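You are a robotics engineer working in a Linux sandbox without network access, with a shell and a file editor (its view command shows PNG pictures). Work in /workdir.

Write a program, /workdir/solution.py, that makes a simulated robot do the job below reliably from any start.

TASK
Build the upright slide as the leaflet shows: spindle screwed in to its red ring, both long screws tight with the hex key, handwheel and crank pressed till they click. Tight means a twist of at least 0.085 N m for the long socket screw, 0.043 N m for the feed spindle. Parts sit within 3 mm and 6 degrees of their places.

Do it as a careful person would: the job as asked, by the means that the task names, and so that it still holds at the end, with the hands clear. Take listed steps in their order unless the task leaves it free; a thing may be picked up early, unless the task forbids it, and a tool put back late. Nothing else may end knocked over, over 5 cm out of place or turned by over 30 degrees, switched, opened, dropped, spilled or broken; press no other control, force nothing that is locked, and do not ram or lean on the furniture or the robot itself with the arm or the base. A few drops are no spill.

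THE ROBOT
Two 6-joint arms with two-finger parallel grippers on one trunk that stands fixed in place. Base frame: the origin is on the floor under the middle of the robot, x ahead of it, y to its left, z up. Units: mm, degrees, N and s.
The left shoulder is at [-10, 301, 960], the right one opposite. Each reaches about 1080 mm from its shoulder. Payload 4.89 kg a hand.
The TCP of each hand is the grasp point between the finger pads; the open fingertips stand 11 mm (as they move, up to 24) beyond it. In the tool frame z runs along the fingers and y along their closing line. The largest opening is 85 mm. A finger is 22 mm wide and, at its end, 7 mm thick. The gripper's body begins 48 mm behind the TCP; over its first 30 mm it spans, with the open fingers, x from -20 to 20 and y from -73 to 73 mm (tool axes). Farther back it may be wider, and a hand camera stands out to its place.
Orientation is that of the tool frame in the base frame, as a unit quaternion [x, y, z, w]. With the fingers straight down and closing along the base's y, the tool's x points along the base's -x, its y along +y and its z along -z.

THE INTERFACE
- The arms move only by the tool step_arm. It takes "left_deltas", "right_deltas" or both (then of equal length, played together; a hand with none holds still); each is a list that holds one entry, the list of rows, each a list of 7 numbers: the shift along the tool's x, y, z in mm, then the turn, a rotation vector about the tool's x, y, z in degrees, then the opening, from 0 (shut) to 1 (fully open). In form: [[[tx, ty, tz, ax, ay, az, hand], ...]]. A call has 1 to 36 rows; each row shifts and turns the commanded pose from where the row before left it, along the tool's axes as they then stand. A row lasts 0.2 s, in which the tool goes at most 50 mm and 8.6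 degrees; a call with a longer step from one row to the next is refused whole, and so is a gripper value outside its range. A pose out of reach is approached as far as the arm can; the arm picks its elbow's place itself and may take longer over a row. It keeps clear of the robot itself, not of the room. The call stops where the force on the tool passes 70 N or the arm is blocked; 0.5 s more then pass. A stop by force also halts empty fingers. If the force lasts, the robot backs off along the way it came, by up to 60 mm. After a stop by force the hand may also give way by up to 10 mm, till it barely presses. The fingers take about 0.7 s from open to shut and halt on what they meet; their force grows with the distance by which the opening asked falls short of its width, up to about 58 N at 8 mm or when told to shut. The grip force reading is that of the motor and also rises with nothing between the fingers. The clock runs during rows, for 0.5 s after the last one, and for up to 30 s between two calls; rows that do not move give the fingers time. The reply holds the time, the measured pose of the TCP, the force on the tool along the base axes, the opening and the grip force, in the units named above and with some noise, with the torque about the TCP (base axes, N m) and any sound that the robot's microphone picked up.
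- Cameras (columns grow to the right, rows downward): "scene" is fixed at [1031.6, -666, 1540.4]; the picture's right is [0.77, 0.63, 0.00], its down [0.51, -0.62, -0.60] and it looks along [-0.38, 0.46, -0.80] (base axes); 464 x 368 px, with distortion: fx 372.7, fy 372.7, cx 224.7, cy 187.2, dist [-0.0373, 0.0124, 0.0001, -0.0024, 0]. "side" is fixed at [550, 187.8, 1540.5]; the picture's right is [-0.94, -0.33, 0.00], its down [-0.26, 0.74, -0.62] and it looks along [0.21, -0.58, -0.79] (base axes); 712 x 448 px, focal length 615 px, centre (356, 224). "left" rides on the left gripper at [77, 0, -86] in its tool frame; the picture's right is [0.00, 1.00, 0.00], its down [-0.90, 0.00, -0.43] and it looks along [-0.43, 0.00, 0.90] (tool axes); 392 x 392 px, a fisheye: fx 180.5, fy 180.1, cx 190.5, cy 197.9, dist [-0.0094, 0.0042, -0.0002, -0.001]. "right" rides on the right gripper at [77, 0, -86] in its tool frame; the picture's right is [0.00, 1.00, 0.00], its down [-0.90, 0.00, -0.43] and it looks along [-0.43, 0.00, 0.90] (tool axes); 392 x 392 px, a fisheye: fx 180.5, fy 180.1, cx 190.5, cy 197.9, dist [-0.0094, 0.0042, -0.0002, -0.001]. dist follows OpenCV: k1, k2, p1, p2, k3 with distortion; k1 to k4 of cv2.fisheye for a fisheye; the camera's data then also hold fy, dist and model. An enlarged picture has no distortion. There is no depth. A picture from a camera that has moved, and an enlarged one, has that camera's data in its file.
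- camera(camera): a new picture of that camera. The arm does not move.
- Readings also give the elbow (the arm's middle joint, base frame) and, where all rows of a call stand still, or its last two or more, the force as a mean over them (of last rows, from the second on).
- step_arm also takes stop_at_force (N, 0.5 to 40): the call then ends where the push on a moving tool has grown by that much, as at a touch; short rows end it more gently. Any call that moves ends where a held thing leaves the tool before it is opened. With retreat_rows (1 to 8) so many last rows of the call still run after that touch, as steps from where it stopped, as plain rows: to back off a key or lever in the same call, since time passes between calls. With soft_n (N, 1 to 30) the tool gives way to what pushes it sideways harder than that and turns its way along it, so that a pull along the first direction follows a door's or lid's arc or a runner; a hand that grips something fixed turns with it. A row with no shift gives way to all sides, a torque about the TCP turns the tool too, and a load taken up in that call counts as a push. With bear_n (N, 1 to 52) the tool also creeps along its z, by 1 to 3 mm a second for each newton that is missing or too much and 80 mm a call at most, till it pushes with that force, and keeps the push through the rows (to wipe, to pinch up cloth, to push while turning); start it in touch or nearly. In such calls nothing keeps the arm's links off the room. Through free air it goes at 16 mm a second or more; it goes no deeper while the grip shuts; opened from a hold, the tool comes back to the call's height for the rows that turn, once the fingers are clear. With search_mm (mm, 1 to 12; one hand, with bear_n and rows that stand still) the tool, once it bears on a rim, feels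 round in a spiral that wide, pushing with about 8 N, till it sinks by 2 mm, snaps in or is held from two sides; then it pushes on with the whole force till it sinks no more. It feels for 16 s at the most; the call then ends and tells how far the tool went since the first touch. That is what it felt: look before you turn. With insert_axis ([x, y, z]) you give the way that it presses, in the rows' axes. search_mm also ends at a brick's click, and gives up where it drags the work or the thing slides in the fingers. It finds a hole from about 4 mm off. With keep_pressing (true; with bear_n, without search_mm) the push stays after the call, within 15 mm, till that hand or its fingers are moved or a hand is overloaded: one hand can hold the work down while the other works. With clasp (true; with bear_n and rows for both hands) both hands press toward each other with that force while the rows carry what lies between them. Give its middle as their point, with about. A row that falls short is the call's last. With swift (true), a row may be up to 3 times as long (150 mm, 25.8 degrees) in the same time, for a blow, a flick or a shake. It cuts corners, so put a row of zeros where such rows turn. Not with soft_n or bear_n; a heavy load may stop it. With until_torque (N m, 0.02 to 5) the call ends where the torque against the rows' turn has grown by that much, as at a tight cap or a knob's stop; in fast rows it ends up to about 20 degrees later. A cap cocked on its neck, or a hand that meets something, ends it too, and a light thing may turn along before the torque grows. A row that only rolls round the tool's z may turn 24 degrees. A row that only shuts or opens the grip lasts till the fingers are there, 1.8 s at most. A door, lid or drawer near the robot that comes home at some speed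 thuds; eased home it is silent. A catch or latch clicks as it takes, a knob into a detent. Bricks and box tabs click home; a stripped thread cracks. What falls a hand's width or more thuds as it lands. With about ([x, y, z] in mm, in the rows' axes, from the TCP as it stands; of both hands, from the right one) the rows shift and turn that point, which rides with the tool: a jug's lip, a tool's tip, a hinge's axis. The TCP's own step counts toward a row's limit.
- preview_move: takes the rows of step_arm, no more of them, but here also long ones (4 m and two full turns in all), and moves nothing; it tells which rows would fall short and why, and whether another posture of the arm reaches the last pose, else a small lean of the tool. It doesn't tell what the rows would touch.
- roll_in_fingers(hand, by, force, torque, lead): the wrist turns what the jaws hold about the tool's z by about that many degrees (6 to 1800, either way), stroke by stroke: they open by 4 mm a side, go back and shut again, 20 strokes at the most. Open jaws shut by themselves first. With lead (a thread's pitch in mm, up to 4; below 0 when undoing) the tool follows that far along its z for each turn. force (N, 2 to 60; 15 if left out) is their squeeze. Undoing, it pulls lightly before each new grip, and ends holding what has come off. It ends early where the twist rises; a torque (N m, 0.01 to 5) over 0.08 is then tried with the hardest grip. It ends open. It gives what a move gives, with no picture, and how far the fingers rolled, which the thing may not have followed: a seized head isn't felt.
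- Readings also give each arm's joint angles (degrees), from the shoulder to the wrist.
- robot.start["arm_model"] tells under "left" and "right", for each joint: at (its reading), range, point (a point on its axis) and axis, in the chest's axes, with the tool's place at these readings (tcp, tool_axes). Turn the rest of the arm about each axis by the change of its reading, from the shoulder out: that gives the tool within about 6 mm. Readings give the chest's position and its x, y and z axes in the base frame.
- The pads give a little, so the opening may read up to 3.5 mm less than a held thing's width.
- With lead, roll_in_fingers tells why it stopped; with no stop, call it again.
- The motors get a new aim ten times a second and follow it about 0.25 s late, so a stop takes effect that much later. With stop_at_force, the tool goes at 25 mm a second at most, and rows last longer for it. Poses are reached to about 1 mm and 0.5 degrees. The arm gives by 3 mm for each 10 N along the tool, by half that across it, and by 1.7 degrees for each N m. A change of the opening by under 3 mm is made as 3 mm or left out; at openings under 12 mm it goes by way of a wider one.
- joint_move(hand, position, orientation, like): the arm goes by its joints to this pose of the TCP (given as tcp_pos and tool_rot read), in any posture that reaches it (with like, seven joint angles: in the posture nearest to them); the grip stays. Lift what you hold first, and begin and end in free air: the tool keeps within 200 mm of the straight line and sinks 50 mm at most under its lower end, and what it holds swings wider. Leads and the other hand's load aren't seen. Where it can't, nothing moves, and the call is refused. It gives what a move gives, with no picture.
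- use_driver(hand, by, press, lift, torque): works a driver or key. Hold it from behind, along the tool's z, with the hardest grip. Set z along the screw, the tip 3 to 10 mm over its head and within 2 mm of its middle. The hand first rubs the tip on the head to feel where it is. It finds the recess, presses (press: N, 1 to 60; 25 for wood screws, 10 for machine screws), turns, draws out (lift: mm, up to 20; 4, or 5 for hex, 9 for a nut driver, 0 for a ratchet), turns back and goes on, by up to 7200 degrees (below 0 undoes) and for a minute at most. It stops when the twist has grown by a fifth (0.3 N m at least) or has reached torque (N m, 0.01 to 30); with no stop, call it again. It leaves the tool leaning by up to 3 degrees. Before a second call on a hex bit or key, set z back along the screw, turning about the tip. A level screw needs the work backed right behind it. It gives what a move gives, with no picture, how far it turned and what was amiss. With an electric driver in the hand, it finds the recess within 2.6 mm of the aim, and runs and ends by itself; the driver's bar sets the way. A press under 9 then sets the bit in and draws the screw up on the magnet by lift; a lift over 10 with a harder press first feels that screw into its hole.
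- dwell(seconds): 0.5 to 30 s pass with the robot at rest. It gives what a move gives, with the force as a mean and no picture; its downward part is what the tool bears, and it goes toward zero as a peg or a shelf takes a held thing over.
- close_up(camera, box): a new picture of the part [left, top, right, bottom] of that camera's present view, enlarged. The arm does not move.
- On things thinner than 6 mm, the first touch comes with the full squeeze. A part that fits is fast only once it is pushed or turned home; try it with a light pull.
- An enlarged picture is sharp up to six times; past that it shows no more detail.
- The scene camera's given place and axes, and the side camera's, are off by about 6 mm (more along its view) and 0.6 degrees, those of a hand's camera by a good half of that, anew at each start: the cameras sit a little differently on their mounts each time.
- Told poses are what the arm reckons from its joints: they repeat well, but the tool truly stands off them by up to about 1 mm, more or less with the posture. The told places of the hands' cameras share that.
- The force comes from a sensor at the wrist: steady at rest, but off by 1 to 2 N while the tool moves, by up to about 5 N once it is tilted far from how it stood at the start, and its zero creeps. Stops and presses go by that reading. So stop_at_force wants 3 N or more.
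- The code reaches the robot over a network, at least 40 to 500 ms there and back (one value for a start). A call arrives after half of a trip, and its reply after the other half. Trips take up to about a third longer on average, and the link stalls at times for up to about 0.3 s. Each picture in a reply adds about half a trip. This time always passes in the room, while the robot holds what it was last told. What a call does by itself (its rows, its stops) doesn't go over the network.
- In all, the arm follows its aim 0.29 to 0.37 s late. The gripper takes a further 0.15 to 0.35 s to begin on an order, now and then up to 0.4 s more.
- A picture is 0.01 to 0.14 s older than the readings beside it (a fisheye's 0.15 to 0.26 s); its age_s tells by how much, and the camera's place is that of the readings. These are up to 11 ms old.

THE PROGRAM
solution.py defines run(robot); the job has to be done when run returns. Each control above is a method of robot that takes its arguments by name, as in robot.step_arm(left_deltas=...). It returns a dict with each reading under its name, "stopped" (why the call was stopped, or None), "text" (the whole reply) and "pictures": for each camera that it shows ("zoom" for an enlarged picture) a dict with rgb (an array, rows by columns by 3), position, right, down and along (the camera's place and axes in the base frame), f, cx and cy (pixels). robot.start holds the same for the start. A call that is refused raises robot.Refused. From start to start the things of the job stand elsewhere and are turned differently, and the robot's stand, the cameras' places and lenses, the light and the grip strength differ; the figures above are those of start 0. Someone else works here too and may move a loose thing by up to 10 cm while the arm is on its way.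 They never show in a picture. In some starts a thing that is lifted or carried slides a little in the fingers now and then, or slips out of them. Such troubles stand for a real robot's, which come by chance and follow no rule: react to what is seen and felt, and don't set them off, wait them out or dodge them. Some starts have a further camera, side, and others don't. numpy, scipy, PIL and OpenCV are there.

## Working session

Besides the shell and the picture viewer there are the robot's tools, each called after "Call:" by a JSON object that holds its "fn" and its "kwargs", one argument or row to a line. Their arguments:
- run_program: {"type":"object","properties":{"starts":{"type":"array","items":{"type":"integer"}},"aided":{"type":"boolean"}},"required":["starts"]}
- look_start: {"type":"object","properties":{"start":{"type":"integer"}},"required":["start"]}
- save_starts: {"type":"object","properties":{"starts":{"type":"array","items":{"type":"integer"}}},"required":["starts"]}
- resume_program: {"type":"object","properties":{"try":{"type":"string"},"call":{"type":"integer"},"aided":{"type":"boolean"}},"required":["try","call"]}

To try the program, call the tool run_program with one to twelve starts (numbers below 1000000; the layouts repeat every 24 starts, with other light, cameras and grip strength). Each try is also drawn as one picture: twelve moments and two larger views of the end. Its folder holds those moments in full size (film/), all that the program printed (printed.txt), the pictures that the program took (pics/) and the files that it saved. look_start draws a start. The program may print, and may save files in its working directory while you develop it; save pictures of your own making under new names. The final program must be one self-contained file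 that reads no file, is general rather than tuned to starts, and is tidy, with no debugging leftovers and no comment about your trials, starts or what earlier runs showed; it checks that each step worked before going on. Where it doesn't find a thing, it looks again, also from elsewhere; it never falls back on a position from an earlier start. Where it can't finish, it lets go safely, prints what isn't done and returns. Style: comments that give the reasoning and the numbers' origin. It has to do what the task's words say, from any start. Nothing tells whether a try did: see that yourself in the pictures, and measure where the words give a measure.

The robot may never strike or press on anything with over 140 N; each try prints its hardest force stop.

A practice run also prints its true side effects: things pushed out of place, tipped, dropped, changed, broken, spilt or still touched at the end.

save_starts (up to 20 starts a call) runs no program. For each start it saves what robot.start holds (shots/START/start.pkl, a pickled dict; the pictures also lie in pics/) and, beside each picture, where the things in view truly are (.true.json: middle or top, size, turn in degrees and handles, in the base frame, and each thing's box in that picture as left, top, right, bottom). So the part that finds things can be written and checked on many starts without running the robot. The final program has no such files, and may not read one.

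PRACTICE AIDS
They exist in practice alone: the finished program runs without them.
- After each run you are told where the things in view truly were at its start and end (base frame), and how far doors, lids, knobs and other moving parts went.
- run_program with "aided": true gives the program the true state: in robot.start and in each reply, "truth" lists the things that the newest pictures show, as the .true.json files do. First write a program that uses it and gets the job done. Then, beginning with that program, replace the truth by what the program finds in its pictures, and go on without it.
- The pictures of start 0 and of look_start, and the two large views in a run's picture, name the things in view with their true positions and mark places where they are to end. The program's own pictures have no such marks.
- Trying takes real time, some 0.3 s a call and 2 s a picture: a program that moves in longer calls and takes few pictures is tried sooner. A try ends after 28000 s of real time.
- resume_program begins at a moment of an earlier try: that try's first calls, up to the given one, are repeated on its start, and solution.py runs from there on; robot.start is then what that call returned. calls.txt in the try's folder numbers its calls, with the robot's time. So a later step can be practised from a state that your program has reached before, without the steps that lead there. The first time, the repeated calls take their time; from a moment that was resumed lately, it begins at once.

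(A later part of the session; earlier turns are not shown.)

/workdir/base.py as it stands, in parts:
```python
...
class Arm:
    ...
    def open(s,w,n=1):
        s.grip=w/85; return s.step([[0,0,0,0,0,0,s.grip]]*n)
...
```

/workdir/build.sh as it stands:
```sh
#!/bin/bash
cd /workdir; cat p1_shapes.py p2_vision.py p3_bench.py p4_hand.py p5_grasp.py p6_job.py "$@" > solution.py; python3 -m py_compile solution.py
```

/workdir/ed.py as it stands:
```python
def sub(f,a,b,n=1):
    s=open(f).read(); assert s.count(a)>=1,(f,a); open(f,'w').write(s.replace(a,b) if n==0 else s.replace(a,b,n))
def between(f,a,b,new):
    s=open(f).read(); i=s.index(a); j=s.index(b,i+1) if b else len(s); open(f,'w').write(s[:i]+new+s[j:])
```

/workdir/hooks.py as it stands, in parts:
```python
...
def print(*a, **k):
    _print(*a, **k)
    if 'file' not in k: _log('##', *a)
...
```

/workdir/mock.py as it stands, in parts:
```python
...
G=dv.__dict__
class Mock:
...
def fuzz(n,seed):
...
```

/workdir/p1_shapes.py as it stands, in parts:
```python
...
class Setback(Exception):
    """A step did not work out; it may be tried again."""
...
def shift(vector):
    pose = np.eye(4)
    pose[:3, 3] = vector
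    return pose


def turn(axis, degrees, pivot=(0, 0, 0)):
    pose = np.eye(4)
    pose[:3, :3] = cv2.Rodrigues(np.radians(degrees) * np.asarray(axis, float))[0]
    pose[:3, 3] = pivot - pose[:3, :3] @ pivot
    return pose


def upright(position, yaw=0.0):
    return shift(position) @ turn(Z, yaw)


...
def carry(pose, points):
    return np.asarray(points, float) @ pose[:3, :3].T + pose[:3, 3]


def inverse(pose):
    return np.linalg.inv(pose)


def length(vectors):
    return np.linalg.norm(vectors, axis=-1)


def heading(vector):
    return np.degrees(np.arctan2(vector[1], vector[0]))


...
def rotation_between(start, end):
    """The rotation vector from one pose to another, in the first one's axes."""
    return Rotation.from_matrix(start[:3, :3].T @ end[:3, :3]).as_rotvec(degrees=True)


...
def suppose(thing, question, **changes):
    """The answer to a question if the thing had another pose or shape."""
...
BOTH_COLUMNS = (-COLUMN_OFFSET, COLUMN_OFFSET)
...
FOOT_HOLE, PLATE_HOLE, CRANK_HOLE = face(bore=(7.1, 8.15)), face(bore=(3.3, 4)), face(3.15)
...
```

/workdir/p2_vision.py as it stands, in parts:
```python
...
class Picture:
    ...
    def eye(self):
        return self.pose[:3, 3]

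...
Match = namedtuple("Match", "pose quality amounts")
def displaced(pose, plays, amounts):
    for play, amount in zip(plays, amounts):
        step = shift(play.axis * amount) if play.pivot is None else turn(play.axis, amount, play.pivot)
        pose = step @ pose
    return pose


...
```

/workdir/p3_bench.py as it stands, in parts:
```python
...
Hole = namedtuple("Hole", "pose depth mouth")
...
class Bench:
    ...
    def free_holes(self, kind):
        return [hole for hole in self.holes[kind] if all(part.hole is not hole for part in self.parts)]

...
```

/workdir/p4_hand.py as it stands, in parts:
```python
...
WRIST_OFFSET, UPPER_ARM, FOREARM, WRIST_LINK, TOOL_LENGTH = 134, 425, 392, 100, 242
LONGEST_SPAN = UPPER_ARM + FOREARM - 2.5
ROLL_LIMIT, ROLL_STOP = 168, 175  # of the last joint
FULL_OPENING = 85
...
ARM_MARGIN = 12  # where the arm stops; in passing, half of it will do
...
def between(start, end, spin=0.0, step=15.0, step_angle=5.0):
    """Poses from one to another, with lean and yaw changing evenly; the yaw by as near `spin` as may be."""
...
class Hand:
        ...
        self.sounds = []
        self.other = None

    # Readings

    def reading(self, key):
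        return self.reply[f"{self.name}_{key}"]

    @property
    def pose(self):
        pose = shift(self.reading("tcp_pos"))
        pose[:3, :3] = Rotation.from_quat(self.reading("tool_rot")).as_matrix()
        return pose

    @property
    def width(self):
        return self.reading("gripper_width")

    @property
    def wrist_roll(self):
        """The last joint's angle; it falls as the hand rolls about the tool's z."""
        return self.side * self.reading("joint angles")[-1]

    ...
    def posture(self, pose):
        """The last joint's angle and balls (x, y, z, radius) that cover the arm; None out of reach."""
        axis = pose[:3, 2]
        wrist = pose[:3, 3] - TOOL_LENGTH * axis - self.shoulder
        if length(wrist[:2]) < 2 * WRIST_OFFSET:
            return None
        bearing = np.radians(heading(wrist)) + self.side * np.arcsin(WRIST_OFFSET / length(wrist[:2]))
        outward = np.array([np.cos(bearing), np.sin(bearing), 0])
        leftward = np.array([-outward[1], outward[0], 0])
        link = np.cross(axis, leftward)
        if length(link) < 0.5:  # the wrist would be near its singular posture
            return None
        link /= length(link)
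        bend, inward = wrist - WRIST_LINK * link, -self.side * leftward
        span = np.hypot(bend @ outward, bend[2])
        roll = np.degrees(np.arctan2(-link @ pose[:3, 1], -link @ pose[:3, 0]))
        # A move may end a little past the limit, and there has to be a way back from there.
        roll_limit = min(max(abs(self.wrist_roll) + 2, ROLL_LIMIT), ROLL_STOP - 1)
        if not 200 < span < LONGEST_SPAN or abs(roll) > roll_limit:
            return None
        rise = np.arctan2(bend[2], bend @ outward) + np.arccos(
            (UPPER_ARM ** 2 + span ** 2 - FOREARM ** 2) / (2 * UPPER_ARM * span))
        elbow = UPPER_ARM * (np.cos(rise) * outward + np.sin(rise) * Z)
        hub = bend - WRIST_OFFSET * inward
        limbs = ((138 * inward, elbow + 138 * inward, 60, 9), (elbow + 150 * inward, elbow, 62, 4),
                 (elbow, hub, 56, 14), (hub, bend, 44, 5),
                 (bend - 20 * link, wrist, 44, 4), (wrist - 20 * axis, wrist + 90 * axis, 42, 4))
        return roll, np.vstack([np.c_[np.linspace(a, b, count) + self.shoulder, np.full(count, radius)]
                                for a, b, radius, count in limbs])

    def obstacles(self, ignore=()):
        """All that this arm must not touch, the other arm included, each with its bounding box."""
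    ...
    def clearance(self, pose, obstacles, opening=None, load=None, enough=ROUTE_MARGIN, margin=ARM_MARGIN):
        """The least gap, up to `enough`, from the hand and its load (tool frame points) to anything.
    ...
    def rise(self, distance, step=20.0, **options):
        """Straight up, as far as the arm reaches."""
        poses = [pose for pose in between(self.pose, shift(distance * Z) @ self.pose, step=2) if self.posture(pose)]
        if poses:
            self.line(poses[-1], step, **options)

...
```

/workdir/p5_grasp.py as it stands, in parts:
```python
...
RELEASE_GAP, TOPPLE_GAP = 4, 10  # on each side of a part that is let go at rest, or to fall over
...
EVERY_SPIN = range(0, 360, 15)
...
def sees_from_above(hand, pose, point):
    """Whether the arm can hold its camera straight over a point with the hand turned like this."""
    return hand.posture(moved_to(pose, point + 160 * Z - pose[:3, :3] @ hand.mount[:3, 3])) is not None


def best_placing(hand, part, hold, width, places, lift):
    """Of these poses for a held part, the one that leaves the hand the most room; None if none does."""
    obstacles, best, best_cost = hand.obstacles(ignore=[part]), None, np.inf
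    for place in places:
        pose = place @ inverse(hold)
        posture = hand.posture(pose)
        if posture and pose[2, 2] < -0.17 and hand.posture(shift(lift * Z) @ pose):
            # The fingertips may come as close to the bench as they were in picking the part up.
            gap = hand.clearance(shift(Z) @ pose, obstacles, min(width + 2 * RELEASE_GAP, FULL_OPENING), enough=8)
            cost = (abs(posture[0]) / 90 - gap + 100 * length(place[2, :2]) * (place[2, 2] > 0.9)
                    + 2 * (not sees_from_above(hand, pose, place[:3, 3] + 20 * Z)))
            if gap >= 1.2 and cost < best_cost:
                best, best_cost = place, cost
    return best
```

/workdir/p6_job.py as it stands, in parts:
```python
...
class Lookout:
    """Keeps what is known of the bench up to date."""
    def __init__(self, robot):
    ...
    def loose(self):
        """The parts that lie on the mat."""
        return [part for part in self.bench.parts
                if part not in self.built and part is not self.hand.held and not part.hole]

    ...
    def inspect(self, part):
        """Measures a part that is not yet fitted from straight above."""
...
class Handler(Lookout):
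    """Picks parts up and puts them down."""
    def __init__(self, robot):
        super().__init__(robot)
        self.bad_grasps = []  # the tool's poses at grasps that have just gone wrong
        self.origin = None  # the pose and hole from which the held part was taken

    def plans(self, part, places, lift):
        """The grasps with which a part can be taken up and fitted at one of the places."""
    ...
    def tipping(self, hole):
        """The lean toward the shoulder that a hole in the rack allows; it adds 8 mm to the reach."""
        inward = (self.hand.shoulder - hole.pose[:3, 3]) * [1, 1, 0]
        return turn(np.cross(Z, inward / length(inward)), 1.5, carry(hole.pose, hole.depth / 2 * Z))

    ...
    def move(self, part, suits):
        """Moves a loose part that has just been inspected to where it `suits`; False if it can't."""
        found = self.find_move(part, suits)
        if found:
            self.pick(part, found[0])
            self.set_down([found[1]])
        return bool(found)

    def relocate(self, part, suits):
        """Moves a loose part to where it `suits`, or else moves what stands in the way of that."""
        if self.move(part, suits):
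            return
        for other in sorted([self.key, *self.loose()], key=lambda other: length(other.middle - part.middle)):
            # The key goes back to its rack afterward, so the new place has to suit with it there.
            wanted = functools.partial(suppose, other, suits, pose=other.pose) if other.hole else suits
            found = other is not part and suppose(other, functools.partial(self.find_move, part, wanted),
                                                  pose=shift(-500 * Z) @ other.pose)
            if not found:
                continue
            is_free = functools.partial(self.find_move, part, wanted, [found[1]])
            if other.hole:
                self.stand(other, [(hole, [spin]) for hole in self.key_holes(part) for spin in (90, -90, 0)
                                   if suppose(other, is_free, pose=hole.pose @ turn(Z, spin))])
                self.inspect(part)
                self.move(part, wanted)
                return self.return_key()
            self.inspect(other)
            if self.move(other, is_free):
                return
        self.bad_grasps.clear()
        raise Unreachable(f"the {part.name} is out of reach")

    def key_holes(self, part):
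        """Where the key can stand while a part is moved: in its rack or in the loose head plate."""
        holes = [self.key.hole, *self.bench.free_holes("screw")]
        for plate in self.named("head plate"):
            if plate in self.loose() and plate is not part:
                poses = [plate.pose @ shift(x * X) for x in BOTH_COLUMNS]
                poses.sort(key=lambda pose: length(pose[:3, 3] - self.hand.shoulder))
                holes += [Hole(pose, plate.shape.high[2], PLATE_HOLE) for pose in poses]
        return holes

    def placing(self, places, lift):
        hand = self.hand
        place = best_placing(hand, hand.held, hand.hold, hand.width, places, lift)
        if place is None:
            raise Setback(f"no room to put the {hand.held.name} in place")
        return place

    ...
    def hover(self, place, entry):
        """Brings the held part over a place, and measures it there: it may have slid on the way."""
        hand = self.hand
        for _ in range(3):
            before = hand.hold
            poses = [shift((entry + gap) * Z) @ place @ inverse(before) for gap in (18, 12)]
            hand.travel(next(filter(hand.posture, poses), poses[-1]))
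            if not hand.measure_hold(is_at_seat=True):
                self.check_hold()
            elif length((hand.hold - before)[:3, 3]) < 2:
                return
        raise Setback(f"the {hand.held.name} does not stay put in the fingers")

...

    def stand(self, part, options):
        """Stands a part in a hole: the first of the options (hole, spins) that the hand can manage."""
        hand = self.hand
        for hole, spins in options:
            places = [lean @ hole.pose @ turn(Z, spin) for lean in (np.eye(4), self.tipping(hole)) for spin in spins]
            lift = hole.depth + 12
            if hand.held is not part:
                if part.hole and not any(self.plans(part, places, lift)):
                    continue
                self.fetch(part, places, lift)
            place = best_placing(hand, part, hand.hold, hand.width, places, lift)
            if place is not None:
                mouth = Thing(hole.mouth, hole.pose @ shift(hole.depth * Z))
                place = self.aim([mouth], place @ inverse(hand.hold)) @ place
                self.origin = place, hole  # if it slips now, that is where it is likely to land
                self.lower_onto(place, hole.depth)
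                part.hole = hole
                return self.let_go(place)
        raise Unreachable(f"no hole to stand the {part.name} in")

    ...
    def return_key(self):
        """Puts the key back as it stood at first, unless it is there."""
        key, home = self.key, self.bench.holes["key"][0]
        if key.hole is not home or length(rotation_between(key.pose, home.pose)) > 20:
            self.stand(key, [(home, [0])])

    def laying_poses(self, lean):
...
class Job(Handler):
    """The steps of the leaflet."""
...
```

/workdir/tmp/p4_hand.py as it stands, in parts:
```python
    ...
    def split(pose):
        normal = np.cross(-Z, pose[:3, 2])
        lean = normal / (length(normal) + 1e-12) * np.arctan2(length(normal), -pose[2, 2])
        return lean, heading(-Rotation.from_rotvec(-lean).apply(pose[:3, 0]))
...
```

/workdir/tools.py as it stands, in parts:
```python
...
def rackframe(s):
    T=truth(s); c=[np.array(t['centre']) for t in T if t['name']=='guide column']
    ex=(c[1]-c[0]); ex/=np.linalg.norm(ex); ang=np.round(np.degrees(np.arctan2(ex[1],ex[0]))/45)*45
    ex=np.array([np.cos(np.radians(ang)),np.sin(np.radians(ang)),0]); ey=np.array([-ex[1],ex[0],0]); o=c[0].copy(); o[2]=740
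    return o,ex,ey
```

```bash
cd /workdir; n=$(grep -n "no hole to stand" runs/054_start237/log.txt | head -1 | cut -d: -f1); sed -n "$((n-30)),$((n+75))p" runs/054_start237/log.txt | grep -v "settle" | cut -c1-230; grep -n "attempt\|##" runs/054_start237/log.txt | tail -22 | cut -c1-150
```

```text
[1363.8|603] look tilt 0 dist 160 f 527 cpu 0.2
[1363.8|603]   match107 inspect key q0.99 [-0.72  0.42 -0.14] [ 825.63 -121.4   744.96] 
[1372.0|607]     step_arm {'stop_at_force': 6} [826.0, -121.9, 836.0] F [-0.3, 0.1, 0.2] T [-0.02, -0.01, 0.03] w 82.5 
[1376.3|609] pick ('key', '[ 825.4  -122.07  836.32] z[ 0.    0.01 -1.  ] yaw -1', 82, 'w', 67.5, 'hold', '[ 0.74  0.   91.44] z[-0. -0. -1.] yaw -90') cpu 0.0
[1382.3|613] look tilt 0 dist 169 f 827 cpu 0.2
[1382.3|613]   match108 aim face q0.99 [-0.8   0.97] [ 825.77 -121.34  776.96] 
[1382.3|614]   match109 hold key q0.89 [-0.1   0.27 -0.11 -0.3  -0.44 -0.06] [829.57 -46.32 769.83] 
[1382.3|614] measure_hold (True, '[-0.22 -0.57 91.38] z[ 0.  0. -1.] yaw -90') cpu 0.4
[1387.5|618]   match110 seat key q0.91 [0.07] [ 825.5  -121.66  794.85] 
[1387.5|618] measure_hold (True, '[-0.22 -0.57 91.45] z[ 0.  0. -1.] yaw -90') cpu 0.2
[1398.5|623]     step_arm {'stop_at_force': 8, 'soft_n': 3} [825.5, -121.3, 848.5] F [-0.1, -0.3, -0.3] T [0.05, -0.04, 0.03] w 67.5 
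[1401.6|624]     step_arm {'stop_at_force': 8, 'soft_n': 3} [825.4, -121.3, 836.4] F [-0.4, -0.2, 1.5] T [0.03, -0.04, 0.02] w 67.5 stopped in row 13 (right hand): the force on the tool changed by as mu
[1401.6|624] lower_onto ('miss', array([-0.31, -0.01, -0.01])) cpu 0.6
[1406.3|627] stand ('key', array([ 825.77, -121.34,  797.36])) cpu 1.2
[1410.5|631] look tilt 0 dist 160 f 831 cpu 0.2
[1410.5|631]   match111 find_again collar q0.96 [-0.28  0.19] [ 787.05 -156.95  740.96] 
[1430.0|637]     step_arm {'stop_at_force': 6} [787.0, -157.0, 764.9] F [-0.5, 0.1, 0.5] T [-0.01, -0.05, 0.02] w 40.0 
[1433.2|639] pick ('collar', '[ 787.05 -156.95  765.57] z[-0. -0. -1.] yaw -90', 40, 'w', 24.8, 'hold', '[ 0.12  0.   24.04] z[-0.  0. -1.] yaw -90') cpu 0.1
[1438.5|643]   match112 hold collar q0.92 [-0.01 -0.17 -0.55 -0.43 -0.08] [ 794.42 -280.49  758.84] 
[1438.5|643] measure_hold (True, '[-0.37 -0.17 23.96] z[ 0.01  0.   -1.  ] yaw -90') cpu 0.6
[1443.9|645]     step_arm {'stop_at_force': 6} [795.8, -280.4, 765.0] F [0.0, 0.4, 1.0] T [-0.08, 0.0, 0.02] w 24.8 stopped in row 11 (right hand): the force on the tool changed by as mu
[1452.1|651] look tilt 0 dist 161 f 536 cpu 0.2
[1452.1|651]   match113 inspect key q0.98 [ 0.09  0.47 -0.13] [ 825.81 -121.21  744.96] 
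[1467.4|658]     step_arm {'stop_at_force': 6} [825.3, -121.7, 836.0] F [-0.6, -0.1, -0.1] T [0.02, -0.05, 0.03] w 82.8 
[1471.8|660] pick ('key', '[ 825.6  -121.95  836.32] z[ 0.    0.01 -1.  ] yaw -90', 82, 'w', 67.5, 'hold', '[-0.41  0.   91.44] z[ 0. -0. -1.] yaw 90') cpu 0.0
[1471.8|660] stand RAISED no hole to stand the key in
[1471.8|660] relocate RAISED no hole to stand the key in
[1471.8|660] ##   setback: no hole to stand the key in
[1477.7|662] stand RAISED no hole to stand the key in
[1477.7|662] ##   setback: no hole to stand the key in
[1479.3|663] stand RAISED no hole to stand the key in
[1479.3|663] ##   setback: no hole to stand the key in
[1480.9|664] stand RAISED no hole to stand the key in
[1480.9|664] ##   setback: no hole to stand the key in
[1482.5|665] stand RAISED no hole to stand the key in
[1482.5|665] ##   setback: no hole to stand the key in
[1484.1|666] stand RAISED no hole to stand the key in
[1484.1|666] ##   setback: no hole to stand the key in
[1485.7|667] stand RAISED no hole to stand the key in
[1485.7|667] ##   setback: no hole to stand the key in
[1487.3|668] stand RAISED no hole to stand the key in
[1487.3|668] ##   setback: no hole to stand the key in
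[1489.0|669] stand RAISED no hole to stand the key in
[1489.0|669] ##   setback: no hole to stand the key in
[1490.6|670] stand RAISED no hole to stand the key in
[1490.6|670] ##   setback: no hole to stand the key in
[1492.2|671] stand RAISED no hole to stand the key in
[1492.2|671] ##   setback: no hole to stand the key in
[1493.8|672] stand RAISED no hole to stand the key in
[1493.8|672] ##   setback: no hole to stand the key in
[1493.8|672] attempt ('=======', 'fit', [('collar', 0)], False) cpu 51.1
[1493.8|672] stand RAISED no hole to stand the key in
[1493.8|672] stand RAISED no hole to stand the key in
[1501.8|673]     step_arm {'stop_at_force': 6} [832.5, -405.0, 933.6] F [-0.4, -0.2, -0.1] T [0.04, -0.04, 0.02] w 67.5 
[1509.7|674]     step_arm {'stop_at_force': 6} [831.9, -405.2, 832.5] F [0.0, -0.3, 1.4] T [0.05, 0.05, 0.04] w 67.5 stopped in row 36 (right hand): the force on the tool changed by as mu
[1513.3|676]     step_arm {} [831.9, -405.2, 832.5] F [-0.1, 0.0, 0.1] T [-0.01, 0.03, 0.03] w 77.2  heard: thud
[1516.9|679] look tilt 0 dist 160 f 531 cpu 0.2
[1516.9|679]   match114 find_again key q0.19 [-0.38 -5.61 -0.21] [ 826.34 -405.95  741.06] 
[1516.9|679]   match115 find_again key q0.20 [-1.39 -5.66  0.33] [ 826.28 -405.41  741.06] 
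[1516.9|679] stand RAISED the key is not where it was
[1522.1|680]     step_arm {'stop_at_force': 10} [906.5, -406.5, 1021.5] F [-0.1, 0.1, -0.1] T [-0.04, 0.02, 0.03] w 77.2 
[1522.1|680] ## Not done: fitting the collar; fitting the handwheel; pressing the handwheel home; fitting the crank; pressing the crank home; clearing the hands
192:[ 731.2|296] attempt ('=======', 'fit', [('head plate', 0)], True) cpu 2.1
213:[ 797.9|327] attempt ('=======', 'fit', [('screw', -24.0)], True) cpu 2.4
234:[ 864.9|358] attempt ('=======', 'fit', [('screw', 24.0)], True) cpu 2.1
265:[ 949.8|401] ##   setback: the key has turned in the fingers
267:[ 957.0|402] ##   setback: the key left the fingers
321:[1099.6|475] attempt ('=======', 'tighten', [('screw', -24.0)], True) cpu 6.6
401:[1295.7|580] attempt ('=======', 'tighten', [('screw', 24.0)], True) cpu 6.0
415:[1327.7|597] attempt ('=======', 'return_key', [], True) cpu 1.2
450:[1471.8|660] ##   setback: no hole to stand the key in
452:[1477.7|662] ##   setback: no hole to stand the key in
454:[1479.3|663] ##   setback: no hole to stand the key in
456:[1480.9|664] ##   setback: no hole to stand the key in
458:[1482.5|665] ##   setback: no hole to stand the key in
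460:[1484.1|666] ##   setback: no hole to stand the key in
462:[1485.7|667] ##   setback: no hole to stand the key in
464:[1487.3|668] ##   setback: no hole to stand the key in
466:[1489.0|669] ##   setback: no hole to stand the key in
468:[1490.6|670] ##   setback: no hole to stand the key in
470:[1492.2|671] ##   setback: no hole to stand the key in
472:[1493.8|672] ##   setback: no hole to stand the key in
473:[1493.8|672] attempt ('=======', 'fit', [('collar', 0)], False) cpu 51.1
484:[1522.1|680] ## Not done: fitting the collar; fitting the handwheel; pressing the handwheel home; fitting the crank; pressing the crank home; clea
```

```bash
cd /workdir; cat mock.py; sed -n 1,40p runs/054_start228/log.txt | grep -v settle | cut -c1-420 | tail -22
```

```text
"""runs the whole program on a kinematic stand-in: true places, perfect matches"""
import sys
import dv
from dv import *
from plan_test import names,set_leaflet
G=dv.__dict__
class Mock:
    class Refused(Exception): pass
    def __init__(s,n):
        s.start=pickle.load(open(f'shots/{n}/start.pkl','rb')); s.state={k:v for k,v in s.start.items() if k!='pictures'}; s.T={}; s.t=0; s.n=0; s.width=0; s.pics=0
        for h in ('left','right'):
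            T=shift(s.start[h+'_tcp_pos']); T[:3,:3]=Rotation.from_quat(s.start[h+'_tool_rot']).as_matrix(); s.T[h]=T
    def reply(s,stopped=None,text=''):
        s.n+=1
        for h,T in s.T.items(): s.state[h+'_tcp_pos']=T[:3,3].tolist(); s.state[h+'_tool_rot']=Rotation.from_matrix(T[:3,:3]).as_quat().tolist()
        return dict(s.state,stopped=stopped,text=text,time=s.t)
    def step_arm(s,**k):
        h='left' if 'left_deltas' in k else 'right'; rows=k[h+'_deltas'][0]; assert 1<=len(rows)<=36
        for r in rows:
            assert length(r[:3])<=50 and (length(r[3:6])<=8.6 or abs(r[5])<=24 and length(r[:5])==0) and 0<=r[6]<=1,r
            D=shift(r[:3]); D[:3,:3]=Rotation.from_rotvec(r[3:6],degrees=True).as_matrix(); s.T[h]=s.T[h]@D; s.t+=0.2
            if r[6]>0: s.width=0
            s.state[h+'_gripper_width']=max(r[6]*85,s.width)
        s.t+=1
        return s.reply(text='heard: snap' if 'bear_n' in k else '')
    def close_up(s,camera,box):
        C=s.T[camera]@NOMINAL_MOUNT; s.pics+=1
        return dict(s.reply(),pictures={'zoom':dict(rgb=np.zeros((8,8,3),np.uint8),right=C[:3,0],down=C[:3,1],along=C[:3,2],position=C[:3,3],f=500,cx=4,cy=4)})
    def roll_in_fingers(s,hand,**k):
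        s.T[hand]=shift(-9*Z)@s.T[hand]; s.width=0; s.state[hand+'_gripper_width']=18; s.t+=140; return s.reply('the twist rose')
    def use_driver(s,hand,**k):
        s.T[hand]=shift(-15*Z)@s.T[hand]@turn(Z,0); s.t+=160; return s.reply('the twist has grown','turned: 2100')
def fuzz(n,seed):
    from plan_test import world
    rng=np.random.default_rng(seed); j=world(n); b=j.bench; loose=[p for p in b.parts if not p.hole]; moved=[]
    for p in loose: p.pose=shift([*rng.uniform(-0.7,0.7,2),0])@p.pose
    for i in rng.permutation(len(loose))[:0 if seed<1000 else 3]:
        p=loose[i]
        for _ in range(200):
            d=rng.uniform(30,100)*upright((0,0,0),rng.uniform(0,360))[:3,0]; pose=shift(d)@turn(Z,rng.uniform(-180,180),p.middle)@p.pose
            m=p.middle+d; q=carry(inverse(b.frame),m)
            if b.gap(p,pose)>12 and q[0]<240 and -440<q[1]<130 and length((m-j.hand.shoulder)[:2])<1040: p.pose=pose; moved.append(p.name); break
    return [(p.name,p.pose) for p in loose],moved
def simulate(n,verbose=False):
    seed=n; n=n%24
    r=Mock(n); out=[]; fuzzed=fuzz(n,seed)[0] if seed>=24 else None
    G['match']=lambda pic,thing,plays:Match(thing.pose,0.9,np.zeros(len(plays))); G['edge_fit']=lambda p,t:0
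    o,ex,ey=rackframe(n); G['rack_guesses']=lambda p:[(1,upright(o,heading(ex)))]
    Hand.calibrate=lambda s,si,a,height_error:a
    Picture.likeness=lambda s,c,p:np.float32([1])
    todo=[t for t in truth(n) if t['name'] in names]
    def recognise(s,pics,part,instead_of=()): return [recognise1(s,part.name)]
    def recognise1(s,kind):
        if fuzzed is not None:
            t=next((t for t in fuzzed if t[0]==kind),None)
            if t is None: return s.frame@shift([150,-330,0])@rests(kind)[0]
            fuzzed[:]=[u for u in fuzzed if u is not t]; return t[1]
        t=next((t for t in todo if names[t['name']]==kind),None)
        if t is None: return s.frame@shift([150,-330,0])@rests(kind)[0]
        todo.remove(t); return upright([*t['centre'][:2],740],t['yaw']+{'crank':-90,'foot':180}.get(kind,0))@G['rests'](kind)[0]
    Bench.recognise=recognise
    Bench.find_leaflet=lambda s,p:set_leaflet(s,n)
    def lower(s,distance,force,step=3,**o):
        f=sys._getframe(1); who=f.f_code.co_name
        if who in('touch','set_down'): s.line(shift(-(12 if who=='touch' else 10)*Z)@s.pose,step); return True
        s.line(shift(-distance*Z)@s.pose,step)
        if who=='pick':
            r.width=f.f_locals['grasp'].width; g=f.f_locals['grasp']; lean=round(np.degrees(np.arccos(-g.pose[2,2])))
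            if sys._getframe(2).f_code.co_name!='fetch' or lean>20: out.append(f"{sys._getframe(2).f_code.co_name} {f.f_locals['part'].name} {lean}")
        return False
    Hand.lower=lower
    def descend(s,goal):
        s.hand.line(shift((goal[2,3]+9*sys._getframe(1).f_locals['is_rest']-s.hand.held.position[2])*Z)@s.hand.pose,1.6)
    Job.descend=descend
    def drive(s,screw,bottom):
        h=s.hand; ob=h.obstacles(); p=s.stroke_start(carry(screw.pose,screw.shape.high*Z)-10*Z); h.line(p)
        g=min(h.clearance(p@turn(Z,a),ob,margin=5) for a in range(0,325,20))
        if g<8: out.append(f'drive gap {g:.0f}')
        h.roll(300); h.rise(14); screw.pose=shift(-6*Z)@screw.pose; r.t+=90; return True
    Job.drive=drive
    stand=Handler.stand
    def stood(s,part,options):
        stand(s,part,options)
        if sys._getframe(1).f_code.co_name!='return_key': out.append(f'stand {part.name} {carry(inverse(s.bench.frame),part.position).round()}')
    Job.stand=stood
    look=Hand.look
    def looked(s,point,*a,**k):
        p=look(s,point,*a,**k); tilt=np.degrees(np.arccos((p.eye-point)[2]/length(p.eye-point))); who=sys._getframe(1)
        if tilt>10 and who.f_code.co_name in('aim','inspect'): out.append(f"{who.f_code.co_name}:{getattr(who.f_locals.get('part') or s.held,'name','')}@{tilt:.0f}")
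        return p
    Hand.look=looked
    G['print']=lambda *a:out.append('>>'+' '.join(map(str,a)))
    t0=time.time()
    try: run(r)
    finally: Hand.look=look
    print(seed,f'L{n}',*out,f'{r.n} calls {r.pics} pics {r.t:.0f}s cpu {time.time()-t0:.0f}',sep=' | ',flush=True)
if __name__=='__main__':
    for n in (map(int,sys.argv[1:]) if sys.argv[1:] else range(24)): simulate(n)
[  55.4| 27] look tilt 0 dist 320 f 288 cpu 0.2
[  57.8| 29] look tilt 0 dist 320 f 294 cpu 0.2
[  60.5| 31] look tilt 8 dist 319 f 387 cpu 0.2
[  63.1| 33] look tilt 0 dist 320 f 407 cpu 0.2
[  65.5| 35] look tilt 0 dist 320 f 406 cpu 0.2
[  67.9| 37] look tilt 0 dist 320 f 406 cpu 0.2
[  70.5| 39] look tilt 0 dist 320 f 389 cpu 0.2
[  72.8| 41] look tilt 0 dist 320 f 392 cpu 0.2
[  75.2| 43] look tilt 0 dist 320 f 388 cpu 0.2
[  85.5| 46] look tilt 0 dist 321 f 393 cpu 0.3
[  87.9| 48] look tilt 0 dist 320 f 393 cpu 0.2
[  90.2| 50] look tilt 0 dist 320 f 390 cpu 0.2
[  90.2| 50] survey [('foot', [884.0, -202.0, 753.0]), ('table', [766.0, -226.0, 763.0]), ('handwheel', [943.0, -337.0, 750.0]), ('head plate', [930.0, -458.0, 750.0]), ('collar', [868.0, -303.0, 748.0]), ('crank', [760.0, 34.0, 748.0]), ('buffer ring', [967.0, 9.0, 746.0]), ('buffer ring', [750.0, -157.0, 746.0]), ('thrust ring', [917.0, 45.0, 745.0])] cpu 18.7
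[ 110.1| 52] look tilt 0 dist 230 f 534 cpu 0.2
[ 110.1| 52]   match3 find_again foot q0.98 [ 0.13  0.88 -0.76] [ 885.   -202.79  741.76] 
[ 124.8| 57]     step_arm {'stop_at_force': 6} [885.3, -202.5, 756.7] F [0.1, -0.3, 0.6] T [0.07, 0.02, -0.01] w 85.1 
[ 128.5| 59] pick ('foot', '[ 885.   -202.79  756.46] z[ 0. -0. -1.] yaw -16', 85, 'w', 75.9, 'hold', '[-0.86  0.   14.84] z[ 0.   -0.01 -1.  ] yaw 180') cpu 0.1
[ 134.4| 63]   match4 hold foot q0.93 [ 0.25  0.06  0.29  1.02 -0.33  0.06] [ 794.88 -354.62  759.7 ] 
[ 134.4| 63] measure_hold (True, '[-1.    0.28 14.89] z[-0.02 -0.01 -1.  ] yaw -180') cpu 0.5
[ 139.6| 65]     step_arm {'stop_at_force': 6} [793.6, -353.8, 757.2] F [0.5, -0.4, -11.0] T [0.13, 0.09, -0.02] w 75.9 stopped in row 10 (right hand): the force on the tool changed by as mu
[ 144.5| 68] relocate ('foot', array([ 794.28, -354.26,  752.76])) cpu 1.2
[ 147.9| 71] look tilt 0 dist 230 f 412 cpu 0.2
```

```bash
cd /workdir; cat > moved.py <<'EOF'
import glob,re,ast,numpy as np
for f in sorted(glob.glob('runs/0[2-9]*/log.txt')):
    L=open(f).read().split('\n')
    if any('@@' in l for l in L): continue
    sv=[(i,ast.literal_eval(l[l.index('[(') : l.rindex(']')+1])) for i,l in enumerate(L) if '] survey [(' in l]
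    for (i,a),(j,b) in zip(sv,sv[1:]):
        why=[l for l in L[i:j] if '##' in l]
        if any('left the' in w or 'turned in' in w for w in why[-2:]): continue
        m=re.search(r'the (.*) is not where',why[-1]) if why else None
        if not m: continue
        k=m.group(1); A=[np.array(p) for n,p in a if n==k]; B=[np.array(p) for n,p in b if n==k]
        if not A or not B: continue
        q=max(B,key=lambda q:min(np.linalg.norm(q-p) for p in A)); p=min(A,key=lambda p:np.linalg.norm(q-p))
        print(f[5:18],k,p[:2],q[:2],round(np.linalg.norm(q-p)),'at',L[j][:8],[w[27:60] for w in why[-2:-1]])
EOF
python3 moved.py; cat plan_test.py | head -30
```

```text
030_start75/l table [ 710. -263.] [ 643. -311.] 82 at [ 334.6| []
030_start84/l buffer ring [ 751. -158.] [ 834. -187.] 88 at [ 424.8| ['the fingers did not close on the ']
038_start117/ table [ 929. -390.] [ 879. -447.] 76 at [ 456.6| ['the fingers did not close on the ']
040_start144/ head plate [ 703. -364.] [ 653. -367.] 50 at [ 638.2| []
040_start146/ table [ 769. -399.] [ 711. -461.] 85 at [ 437.1| ['the fingers did not close on the ']
040_start149/ buffer ring [ 810. -459.] [ 780. -414.] 54 at [ 281.6| ['the fingers did not close on the ']
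040_start150/ buffer ring [797.  -5.] [729. -12.] 68 at [ 293.5| ['the fingers did not close on the ']
040_start151/ collar [ 930. -427.] [ 924. -488.] 61 at [1125.8| ['the fingers did not close on the ']
040_start152/ buffer ring [977.  43.] [1036.   72.] 66 at [ 283.9| ['the fingers did not close on the ']
040_start156/ head plate [ 930. -459.] [ 854. -496.] 85 at [1077.6| ['the fingers met something above t']
040_start163/ head plate [ 759. -501.] [ 729. -553.] 60 at [ 668.3| ['the fingers did not close on the ']
041_start185/ head plate [ 654. -431.] [ 647. -504.] 73 at [ 707.4| ['the fingers did not close on the ']
041_start190/ handwheel [ 764. -338.] [ 706. -403.] 87 at [1332.8| []
043_start190/ buffer ring [668.  30.] [747.  33.] 79 at [ 367.4| ['the fingers did not close on the ']
051_start220/ collar [ 900. -131.] [ 819. -138.] 81 at [1203.2| []
051_start221/ thrust ring [954. -94.] [1002.  -25.] 84 at [ 617.7| ['the fingers did not close on the ']
051_start225/ table [ 852. -359.] [ 795. -287.] 92 at [ 205.4| ['the fingers did not close on the ']
054_start231/ head plate [ 959. -523.] [ 744. -523.] 215 at [ 933.6| ['the fingers did not close on the ']
054_start232/ buffer ring [ 885. -248.] [ 935. -325.] 92 at [ 317.6| ['the fingers did not close on the ']
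054_start236/ buffer ring [804. 265.] [790. 194.] 72 at [ 267.9| ['the fingers did not close on the ']
"""plans all grasps offline from the true places"""
from dv import *
np.set_printoptions(precision=0,suppress=True)
names={'slide foot':'foot','red buffer ring':'buffer ring','slide table':'table','thrust ring':'thrust ring','head plate':'head plate','graduated collar':'collar','slide handwheel':'handwheel','crank handle':'crank'}
class R: pass
def setpose(h,T): h.reply=dict(h.reply); h.reply[h.name+'_tcp_pos']=T[:3,3]; h.reply[h.name+'_tool_rot']=Rotation.from_matrix(T[:3,:3]).as_quat()
def set_leaflet(b,n):
    x,a,lo,hi=pickle.load(open('leaflets.pkl','rb'))[n]; b.fixtures[-1]=leaflet(b.frame@upright([x,-150,0],a),(lo,hi))
def world(n):
    r=R(); r.start=pickle.load(open(f'shots/{n}/start.pkl','rb')); j=Job(r); o,ex,ey=rackframe(n); j.bench.set_frame(upright(o,heading(ex))); j.bench.unsurveyed=False; set_leaflet(j.bench,n)
    mid=carry(j.bench.frame,[*(MAT_LOW+MAT_HIGH)/2,0]); j.hand=min(j.hands,key=lambda h:length(h.shoulder-mid))
    for h in j.hands: h.travel=(lambda h:lambda goal:setpose(h,goal))(h)
    j.hand.other.park()
    for t in truth(n):
        if t['name'] in names:
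            k=names[t['name']]; j.bench.parts.append(Thing(SHAPES[k],upright([*t['centre'][:2],740],t['yaw']+{'crank':-90,'foot':180}.get(k,0))@rests(k)[0],k))
    return j
if __name__=='__main__':
  for n in (map(int,sys.argv[1:]) if sys.argv[1:] else range(24)):
    j=world(n); out=[]; t0=time.time(); foot=j.foot; h=j.hand
    def lean(g): return round(np.degrees(np.arccos(-g.pose[2,2])))
    def pick(part,g): j.last=(part,g)
    def set_down(places):
        part,g=j.last; out.append(f'move {part.name} lean {lean(g)} w{g.width} by {length(places[0][:3,3]-part.position):.0f}'); part.pose=places[0]
    def rack(key,spins): out.append(f'turn key {spins[0]}'); key.pose=j.bench.free_hole(key)@turn(Z,spins[0])
    j.pick=pick; j.set_down=set_down; j.rack=rack; j.inspect=j.read_label=lambda p:None
    try: j.ready_foot()
    except Setback as e: out.append(f'!!! {e}'); j.built=[foot]
    for seat in [*COLUMN_SEATS,*RING_SEATS,TABLE_SEAT,SPINDLE_SEAT,THRUST_SEAT,PLATE_SEAT,*SCREW_SEATS,Seat('key',-24,136,136,[]),COLLAR_SEAT,WHEEL_SEAT,CRANK_SEAT]:
        part=[p for p in j.named(seat.kind) if p not in j.built][0]; fall=RING_FALL*(seat.kind=='buffer ring')
```

```bash
cd /workdir; mkdir -p bak27; cp p?_*.py bak27/; cat > e28.py <<'EOF'
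from ed import *
f='p4_hand.py'
sub(f,'''        # A move may end a little past the limit, and there has to be a way back from there.
        roll_limit = min(max(abs(self.wrist_roll) + 2, ROLL_LIMIT), ROLL_STOP - 1)
        if not 200 < span < LONGEST_SPAN or abs(roll) > roll_limit:
''','''        # A move may end a little past the limit, and there has to be a way back from there.
        roll_limit = min(max(abs(self.wrist_roll) + 2, ROLL_LIMIT + 3 * self.leeway), ROLL_STOP - 1)
        if not 200 < span < LONGEST_SPAN + 1.5 * self.leeway or abs(roll) > roll_limit:
''')
sub(f,'''    @property
    def slide(self):''','''    @property
    def leeway(self):
        """1 while a part is held: it never sits quite as planned, so the limits then give a little."""
        return int(self.held is not None)

    @property
    def slide(self):''')
f='p5_grasp.py'
between(f,'''    obstacles, best, best_cost''',None,'''    obstacles, best, best_cost = hand.obstacles(ignore=[part]), None, np.inf
    opening, leeway = min(width + 2 * RELEASE_GAP, FULL_OPENING), hand.leeway
    for place in places:
        pose = place @ inverse(hold)
        roll, _ = hand.posture(pose) or (np.inf, None)
        if abs(roll) < ROLL_LIMIT + 3 * leeway and pose[2, 2] < -0.17 and hand.posture(shift(lift * Z) @ pose):
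            # The fingertips may come as close to the bench as they were in picking the part up.
            gap = hand.clearance(shift(Z) @ pose, obstacles, opening, None, 8, ARM_MARGIN - 2 * leeway)
            cost = (abs(roll) / 90 - gap + 100 * length(place[2, :2]) * (place[2, 2] > 0.9)
                    + 2 * (not sees_from_above(hand, pose, place[:3, 3] + 20 * Z)))
            if gap >= 1.5 - 0.5 * leeway and cost < best_cost:
                best, best_cost = place, cost
    return best
''')
f='p6_job.py'
sub(f,'''                self.stand(other, [(hole, [spin]) for hole in self.key_holes(part) for spin in (90, -90, 0)
                                   if suppose(other, is_free, pose=hole.pose @ turn(Z, spin))])
''','''                self.park_key(part, is_free)
''')
between(f,'''    def key_holes(self''','''    def placing(''','''    def park_key(self, part, is_free):
        """Stands the key where it leaves a part free: in its rack, or in the loose head plate."""
        key = self.key
        plates = [plate for plate in self.loose() if plate.name == "head plate" and plate is not part]

        def options():
            holes = [key.hole, *self.bench.free_holes("screw")]
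            holes += [Hole(plate.pose @ shift(x * X), plate.shape.high[2], PLATE_HOLE)
                      for plate in plates for x in BOTH_COLUMNS]
            for hole, spin in itertools.product(holes, (90, -90, 0)):
                if (any(self.plans(key, self.places_in(hole, [spin]), hole.depth + 12))
                        and suppose(key, is_free, pose=hole.pose @ turn(Z, spin))):
                    yield hole, [spin]

        if plates and not any(options()):
            self.inspect(plates[0])
            self.move(plates[0], lambda: any(options()))
        self.stand(key, options())

''')
sub(f,'''    def stand(self, part, options):''','''    def places_in(self, hole, spins):
        return [lean @ hole.pose @ turn(Z, spin) for lean in (np.eye(4), self.tipping(hole)) for spin in spins]

    def stand(self, part, options):''')
sub(f,'''            places = [lean @ hole.pose @ turn(Z, spin) for lean in (np.eye(4), self.tipping(hole)) for spin in spins]
            lift = hole.depth + 12
''','''            places, lift = self.places_in(hole, spins), hole.depth + 12
''')
sub(f,'''        if key.hole is not home or length(rotation_between(key.pose, home.pose)) > 20:
            self.stand(key, [(home, [0])])
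''','''        for _ in range(3):
            if key.hole is home and length(rotation_between(key.pose, home.pose)) < 20:
                return
            # If it is held the wrong way for that, it goes in as it can and is taken anew.
            self.stand(key, [(home, [0]), (home, EVERY_SPIN)])
        raise Setback("the key does not go back as it stood")
''')
EOF
python3 e28.py; ./build.sh; grep -n "def stand" -A22 p6_job.py
```

```text
472:    def stand(self, part, options):
473-        """Stands a part in a hole: the first of the options (hole, spins) that the hand can manage."""
474-        hand = self.hand
475-        for hole, spins in options:
476-            places, lift = self.places_in(hole, spins), hole.depth + 12
477-            if hand.held is not part:
478-                if part.hole and not any(self.plans(part, places, lift)):
479-                    continue
480-                self.fetch(part, places, lift)
481-            place = best_placing(hand, part, hand.hold, hand.width, places, lift)
482-            if place is not None:
483-                mouth = Thing(hole.mouth, hole.pose @ shift(hole.depth * Z))
484-                place = self.aim([mouth], place @ inverse(hand.hold)) @ place
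485-                self.origin = place, hole  # if it slips now, that is where it is likely to land
486-                self.lower_onto(place, hole.depth)
487-                part.hole = hole
488-                return self.let_go(place)
489-        raise Unreachable(f"no hole to stand the {part.name} in")
490-
491-    def rack(self, part):
492-        self.stand(part, [(hole, EVERY_SPIN) for hole in self.bench.free_holes(part.name)])
493-
494-    def return_key(self):
```

```bash
cd /workdir; python3 - <<'EOF'
from ed import *
sub('p6_job.py',"self.stand(key, options())","self.stand(key, list(options()))")
f='mock.py'
sub(f,"""    r=Mock(n); out=[]; fuzzed=fuzz(n,seed)[0] if seed>=24 else None
    G['match']=lambda pic,thing,plays:Match(thing.pose,0.9,np.zeros(len(plays))); G['edge_fit']=lambda p,t:0
    o,ex,ey=rackframe(n); G['rack_guesses']=lambda p:[(1,upright(o,heading(ex)))]
""","""    r=Mock(n); out=[]; fuzzed=fuzz(n,seed)[0] if seed>=24 else None
    rng=np.random.default_rng(seed); noisy=seed>=24
    def mmatch(pic,thing,plays):
        am=np.array([rng.normal(0,0.25 if p.pivot is None else 0.15) for p in plays])*noisy
        return Match(displaced(thing.pose,plays,am),0.9,am)
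    G['match']=mmatch; G['edge_fit']=lambda p,t:0
    o,ex,ey=rackframe(n); F=upright(o+noisy*(rng.normal(0,0.6,3)+[0,0,1.3]),heading(ex)+noisy*rng.normal(0,0.2)); G['rack_guesses']=lambda p:[(1,F)]
    victim=[None]
    if seed>=2000: victim[0]=rng.choice(['buffer ring']*2+['table','head plate','collar','handwheel','thrust ring','crank'])
    def inspect(s,part):
        if part.name==victim[0]:
            victim[0]=None; b=s.bench
            for _ in range(300):
                d=rng.uniform(50,95)*upright((0,0,0),rng.uniform(0,360))[:3,0]; pose=shift(d)@turn(Z,rng.uniform(-30,30),part.middle)@part.pose
                m=part.middle+d; q=carry(inverse(b.frame),m)
                if b.gap(part,pose)>15 and q[0]<265 and -450<q[1]<165: part.pose=pose; out.append(f'someone {part.name} {q[:2].round()} reach {length((m-s.hand.shoulder)[:2]):.0f}'); break
        Lookout.inspect(s,part)
    Job.inspect=inspect
    init=Job.__init__
    def finit(s,robot): Handler.__init__(s,robot); r.job=s
    Job.__init__=finit
""")
sub(f,"""        return dict(s.state,stopped""","""        for h in getattr(getattr(s,'job',None),'hands',[]):
            T=s.T[h.name]; axis=T[:3,2]; w=T[:3,3]-TOOL_LENGTH*axis-h.shoulder; b=np.radians(heading(w))+h.side*np.arcsin(min(1,WRIST_OFFSET/length(w[:2])))
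            link=np.cross(axis,[-np.sin(b),np.cos(b),0]); s.state[h.name+'_joint angles']=[0]*6+[h.side*np.degrees(np.arctan2(-link@T[:3,1],-link@T[:3,0]))]
        return dict(s.state,stopped""")
sub(f,"for i in rng.permutation(len(loose))[:0 if seed<1000 else 3]:","for i in rng.permutation(len(loose))[:3 if 1000<=seed<2000 else 0]:")
sub(f,"    for p in loose: p.pose=shift([*rng.uniform(-0.7,0.7,2),0])@p.pose","    for p in loose: p.pose=shift([*rng.uniform(-0.7,0.7,2),1.3])@p.pose")
sub(f,"        h.roll(300); h.rise(14)","        h.roll(150); h.roll(-150); h.rise(14)")
EOF
./build.sh; cat > mockset.sh <<'EOF'
#!/bin/bash
# usage: mockset.sh OUT seeds...
cd /workdir; out=$1; shift; printf "%s\n" "$@" | OMP_NUM_THREADS=1 xargs -P 2 -n 1 timeout 900 python3 mock.py > tmp/$out.raw 2>&1
sort -n tmp/$out.raw | sed -e 's/>>Not done: \([^;]*\);[^|]*/NOT DONE \1 /' -e 's/>>The upright slide is built./OK/' | python3 -c "
import sys,itertools
for l in sys.stdin: print(' | '.join(k for k,_ in itertools.groupby(l.rstrip().split(' | '))))" > tmp/$out.txt
EOF
chmod +x mockset.sh; head -5 dv.py; time ./mockset.sh a 36 60 84 45 69 93 39 63 27 32 33 35 42; cut -c1-330 tmp/a.txt
```

```text
"""offline helpers: exec the parts, overlays"""
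import sys, time, os
import tools
from tools import load, corr, hstack, vstack, gam, save, truth, rackframe, glob, json, pickle, Image
for f in ('p1_shapes.py','p2_vision.py','p3_bench.py','p4_hand.py','p5_grasp.py','p6_job.py'):
27 | L3 | move head plate 25 | stand key [91. 68.  4.] | move crank 15 | OK | 518 calls 108 pics 1295s cpu 31
32 | L8 | move buffer ring 35 | move table 35 | OK | 461 calls 98 pics 1206s cpu 19
33 | L9 | move table 0 | move foot 0 | move crank 25 | OK | 495 calls 101 pics 1231s cpu 40
35 | L11 | move foot 0 | move collar 25 | move buffer ring 25 | OK | 498 calls 100 pics 1271s cpu 23
36 | L12 | move foot 0 | move buffer ring 25 | stand key [ 119. -374.    0.] | move thrust ring 25 | move head plate 15 | OK | 551 calls 112 pics 1386s cpu 40
39 | L15 | move foot 0 | move head plate 15 | stand key [ -37. -280.    0.] | move thrust ring 15 | move crank 35 | OK | 566 calls 113 pics 1403s cpu 44
42 | L18 | move crank 35 | move table 45 | move head plate 35 | OK | 496 calls 101 pics 1283s cpu 23
45 | L21 | move foot 15 | stand key [91. 68.  4.] | move collar 0 | move crank 0 | OK | 536 calls 110 pics 1325s cpu 85
60 | L12 | move foot 0 | move buffer ring 25 | stand key [ 126. -372.   -1.] | move thrust ring 25 | move head plate 15 | OK | 553 calls 112 pics 1376s cpu 40
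63 | L15 | move foot 0 | move head plate 15 | stand key [ -37. -280.    0.] | move thrust ring 15 | move crank 35 | OK | 566 calls 112 pics 1411s cpu 42
69 | L21 | move foot 25 | stand key [91. 68.  4.] | move collar 0 | move crank 0 | OK | 537 calls 110 pics 1328s cpu 84
84 | L12 | move foot 0 | move buffer ring 25 | stand key [ 121. -373.    1.] | move thrust ring 25 | move head plate 15 | OK | 552 calls 112 pics 1387s cpu 39
93 | L21 | move foot 25 | stand key [91. 68.  4.] | move collar 0 | move crank 0 | OK | 540 calls 110 pics 1328s cpu 82
real	5m6.792s
user	9m45.852s
sys	0m8.032s
```

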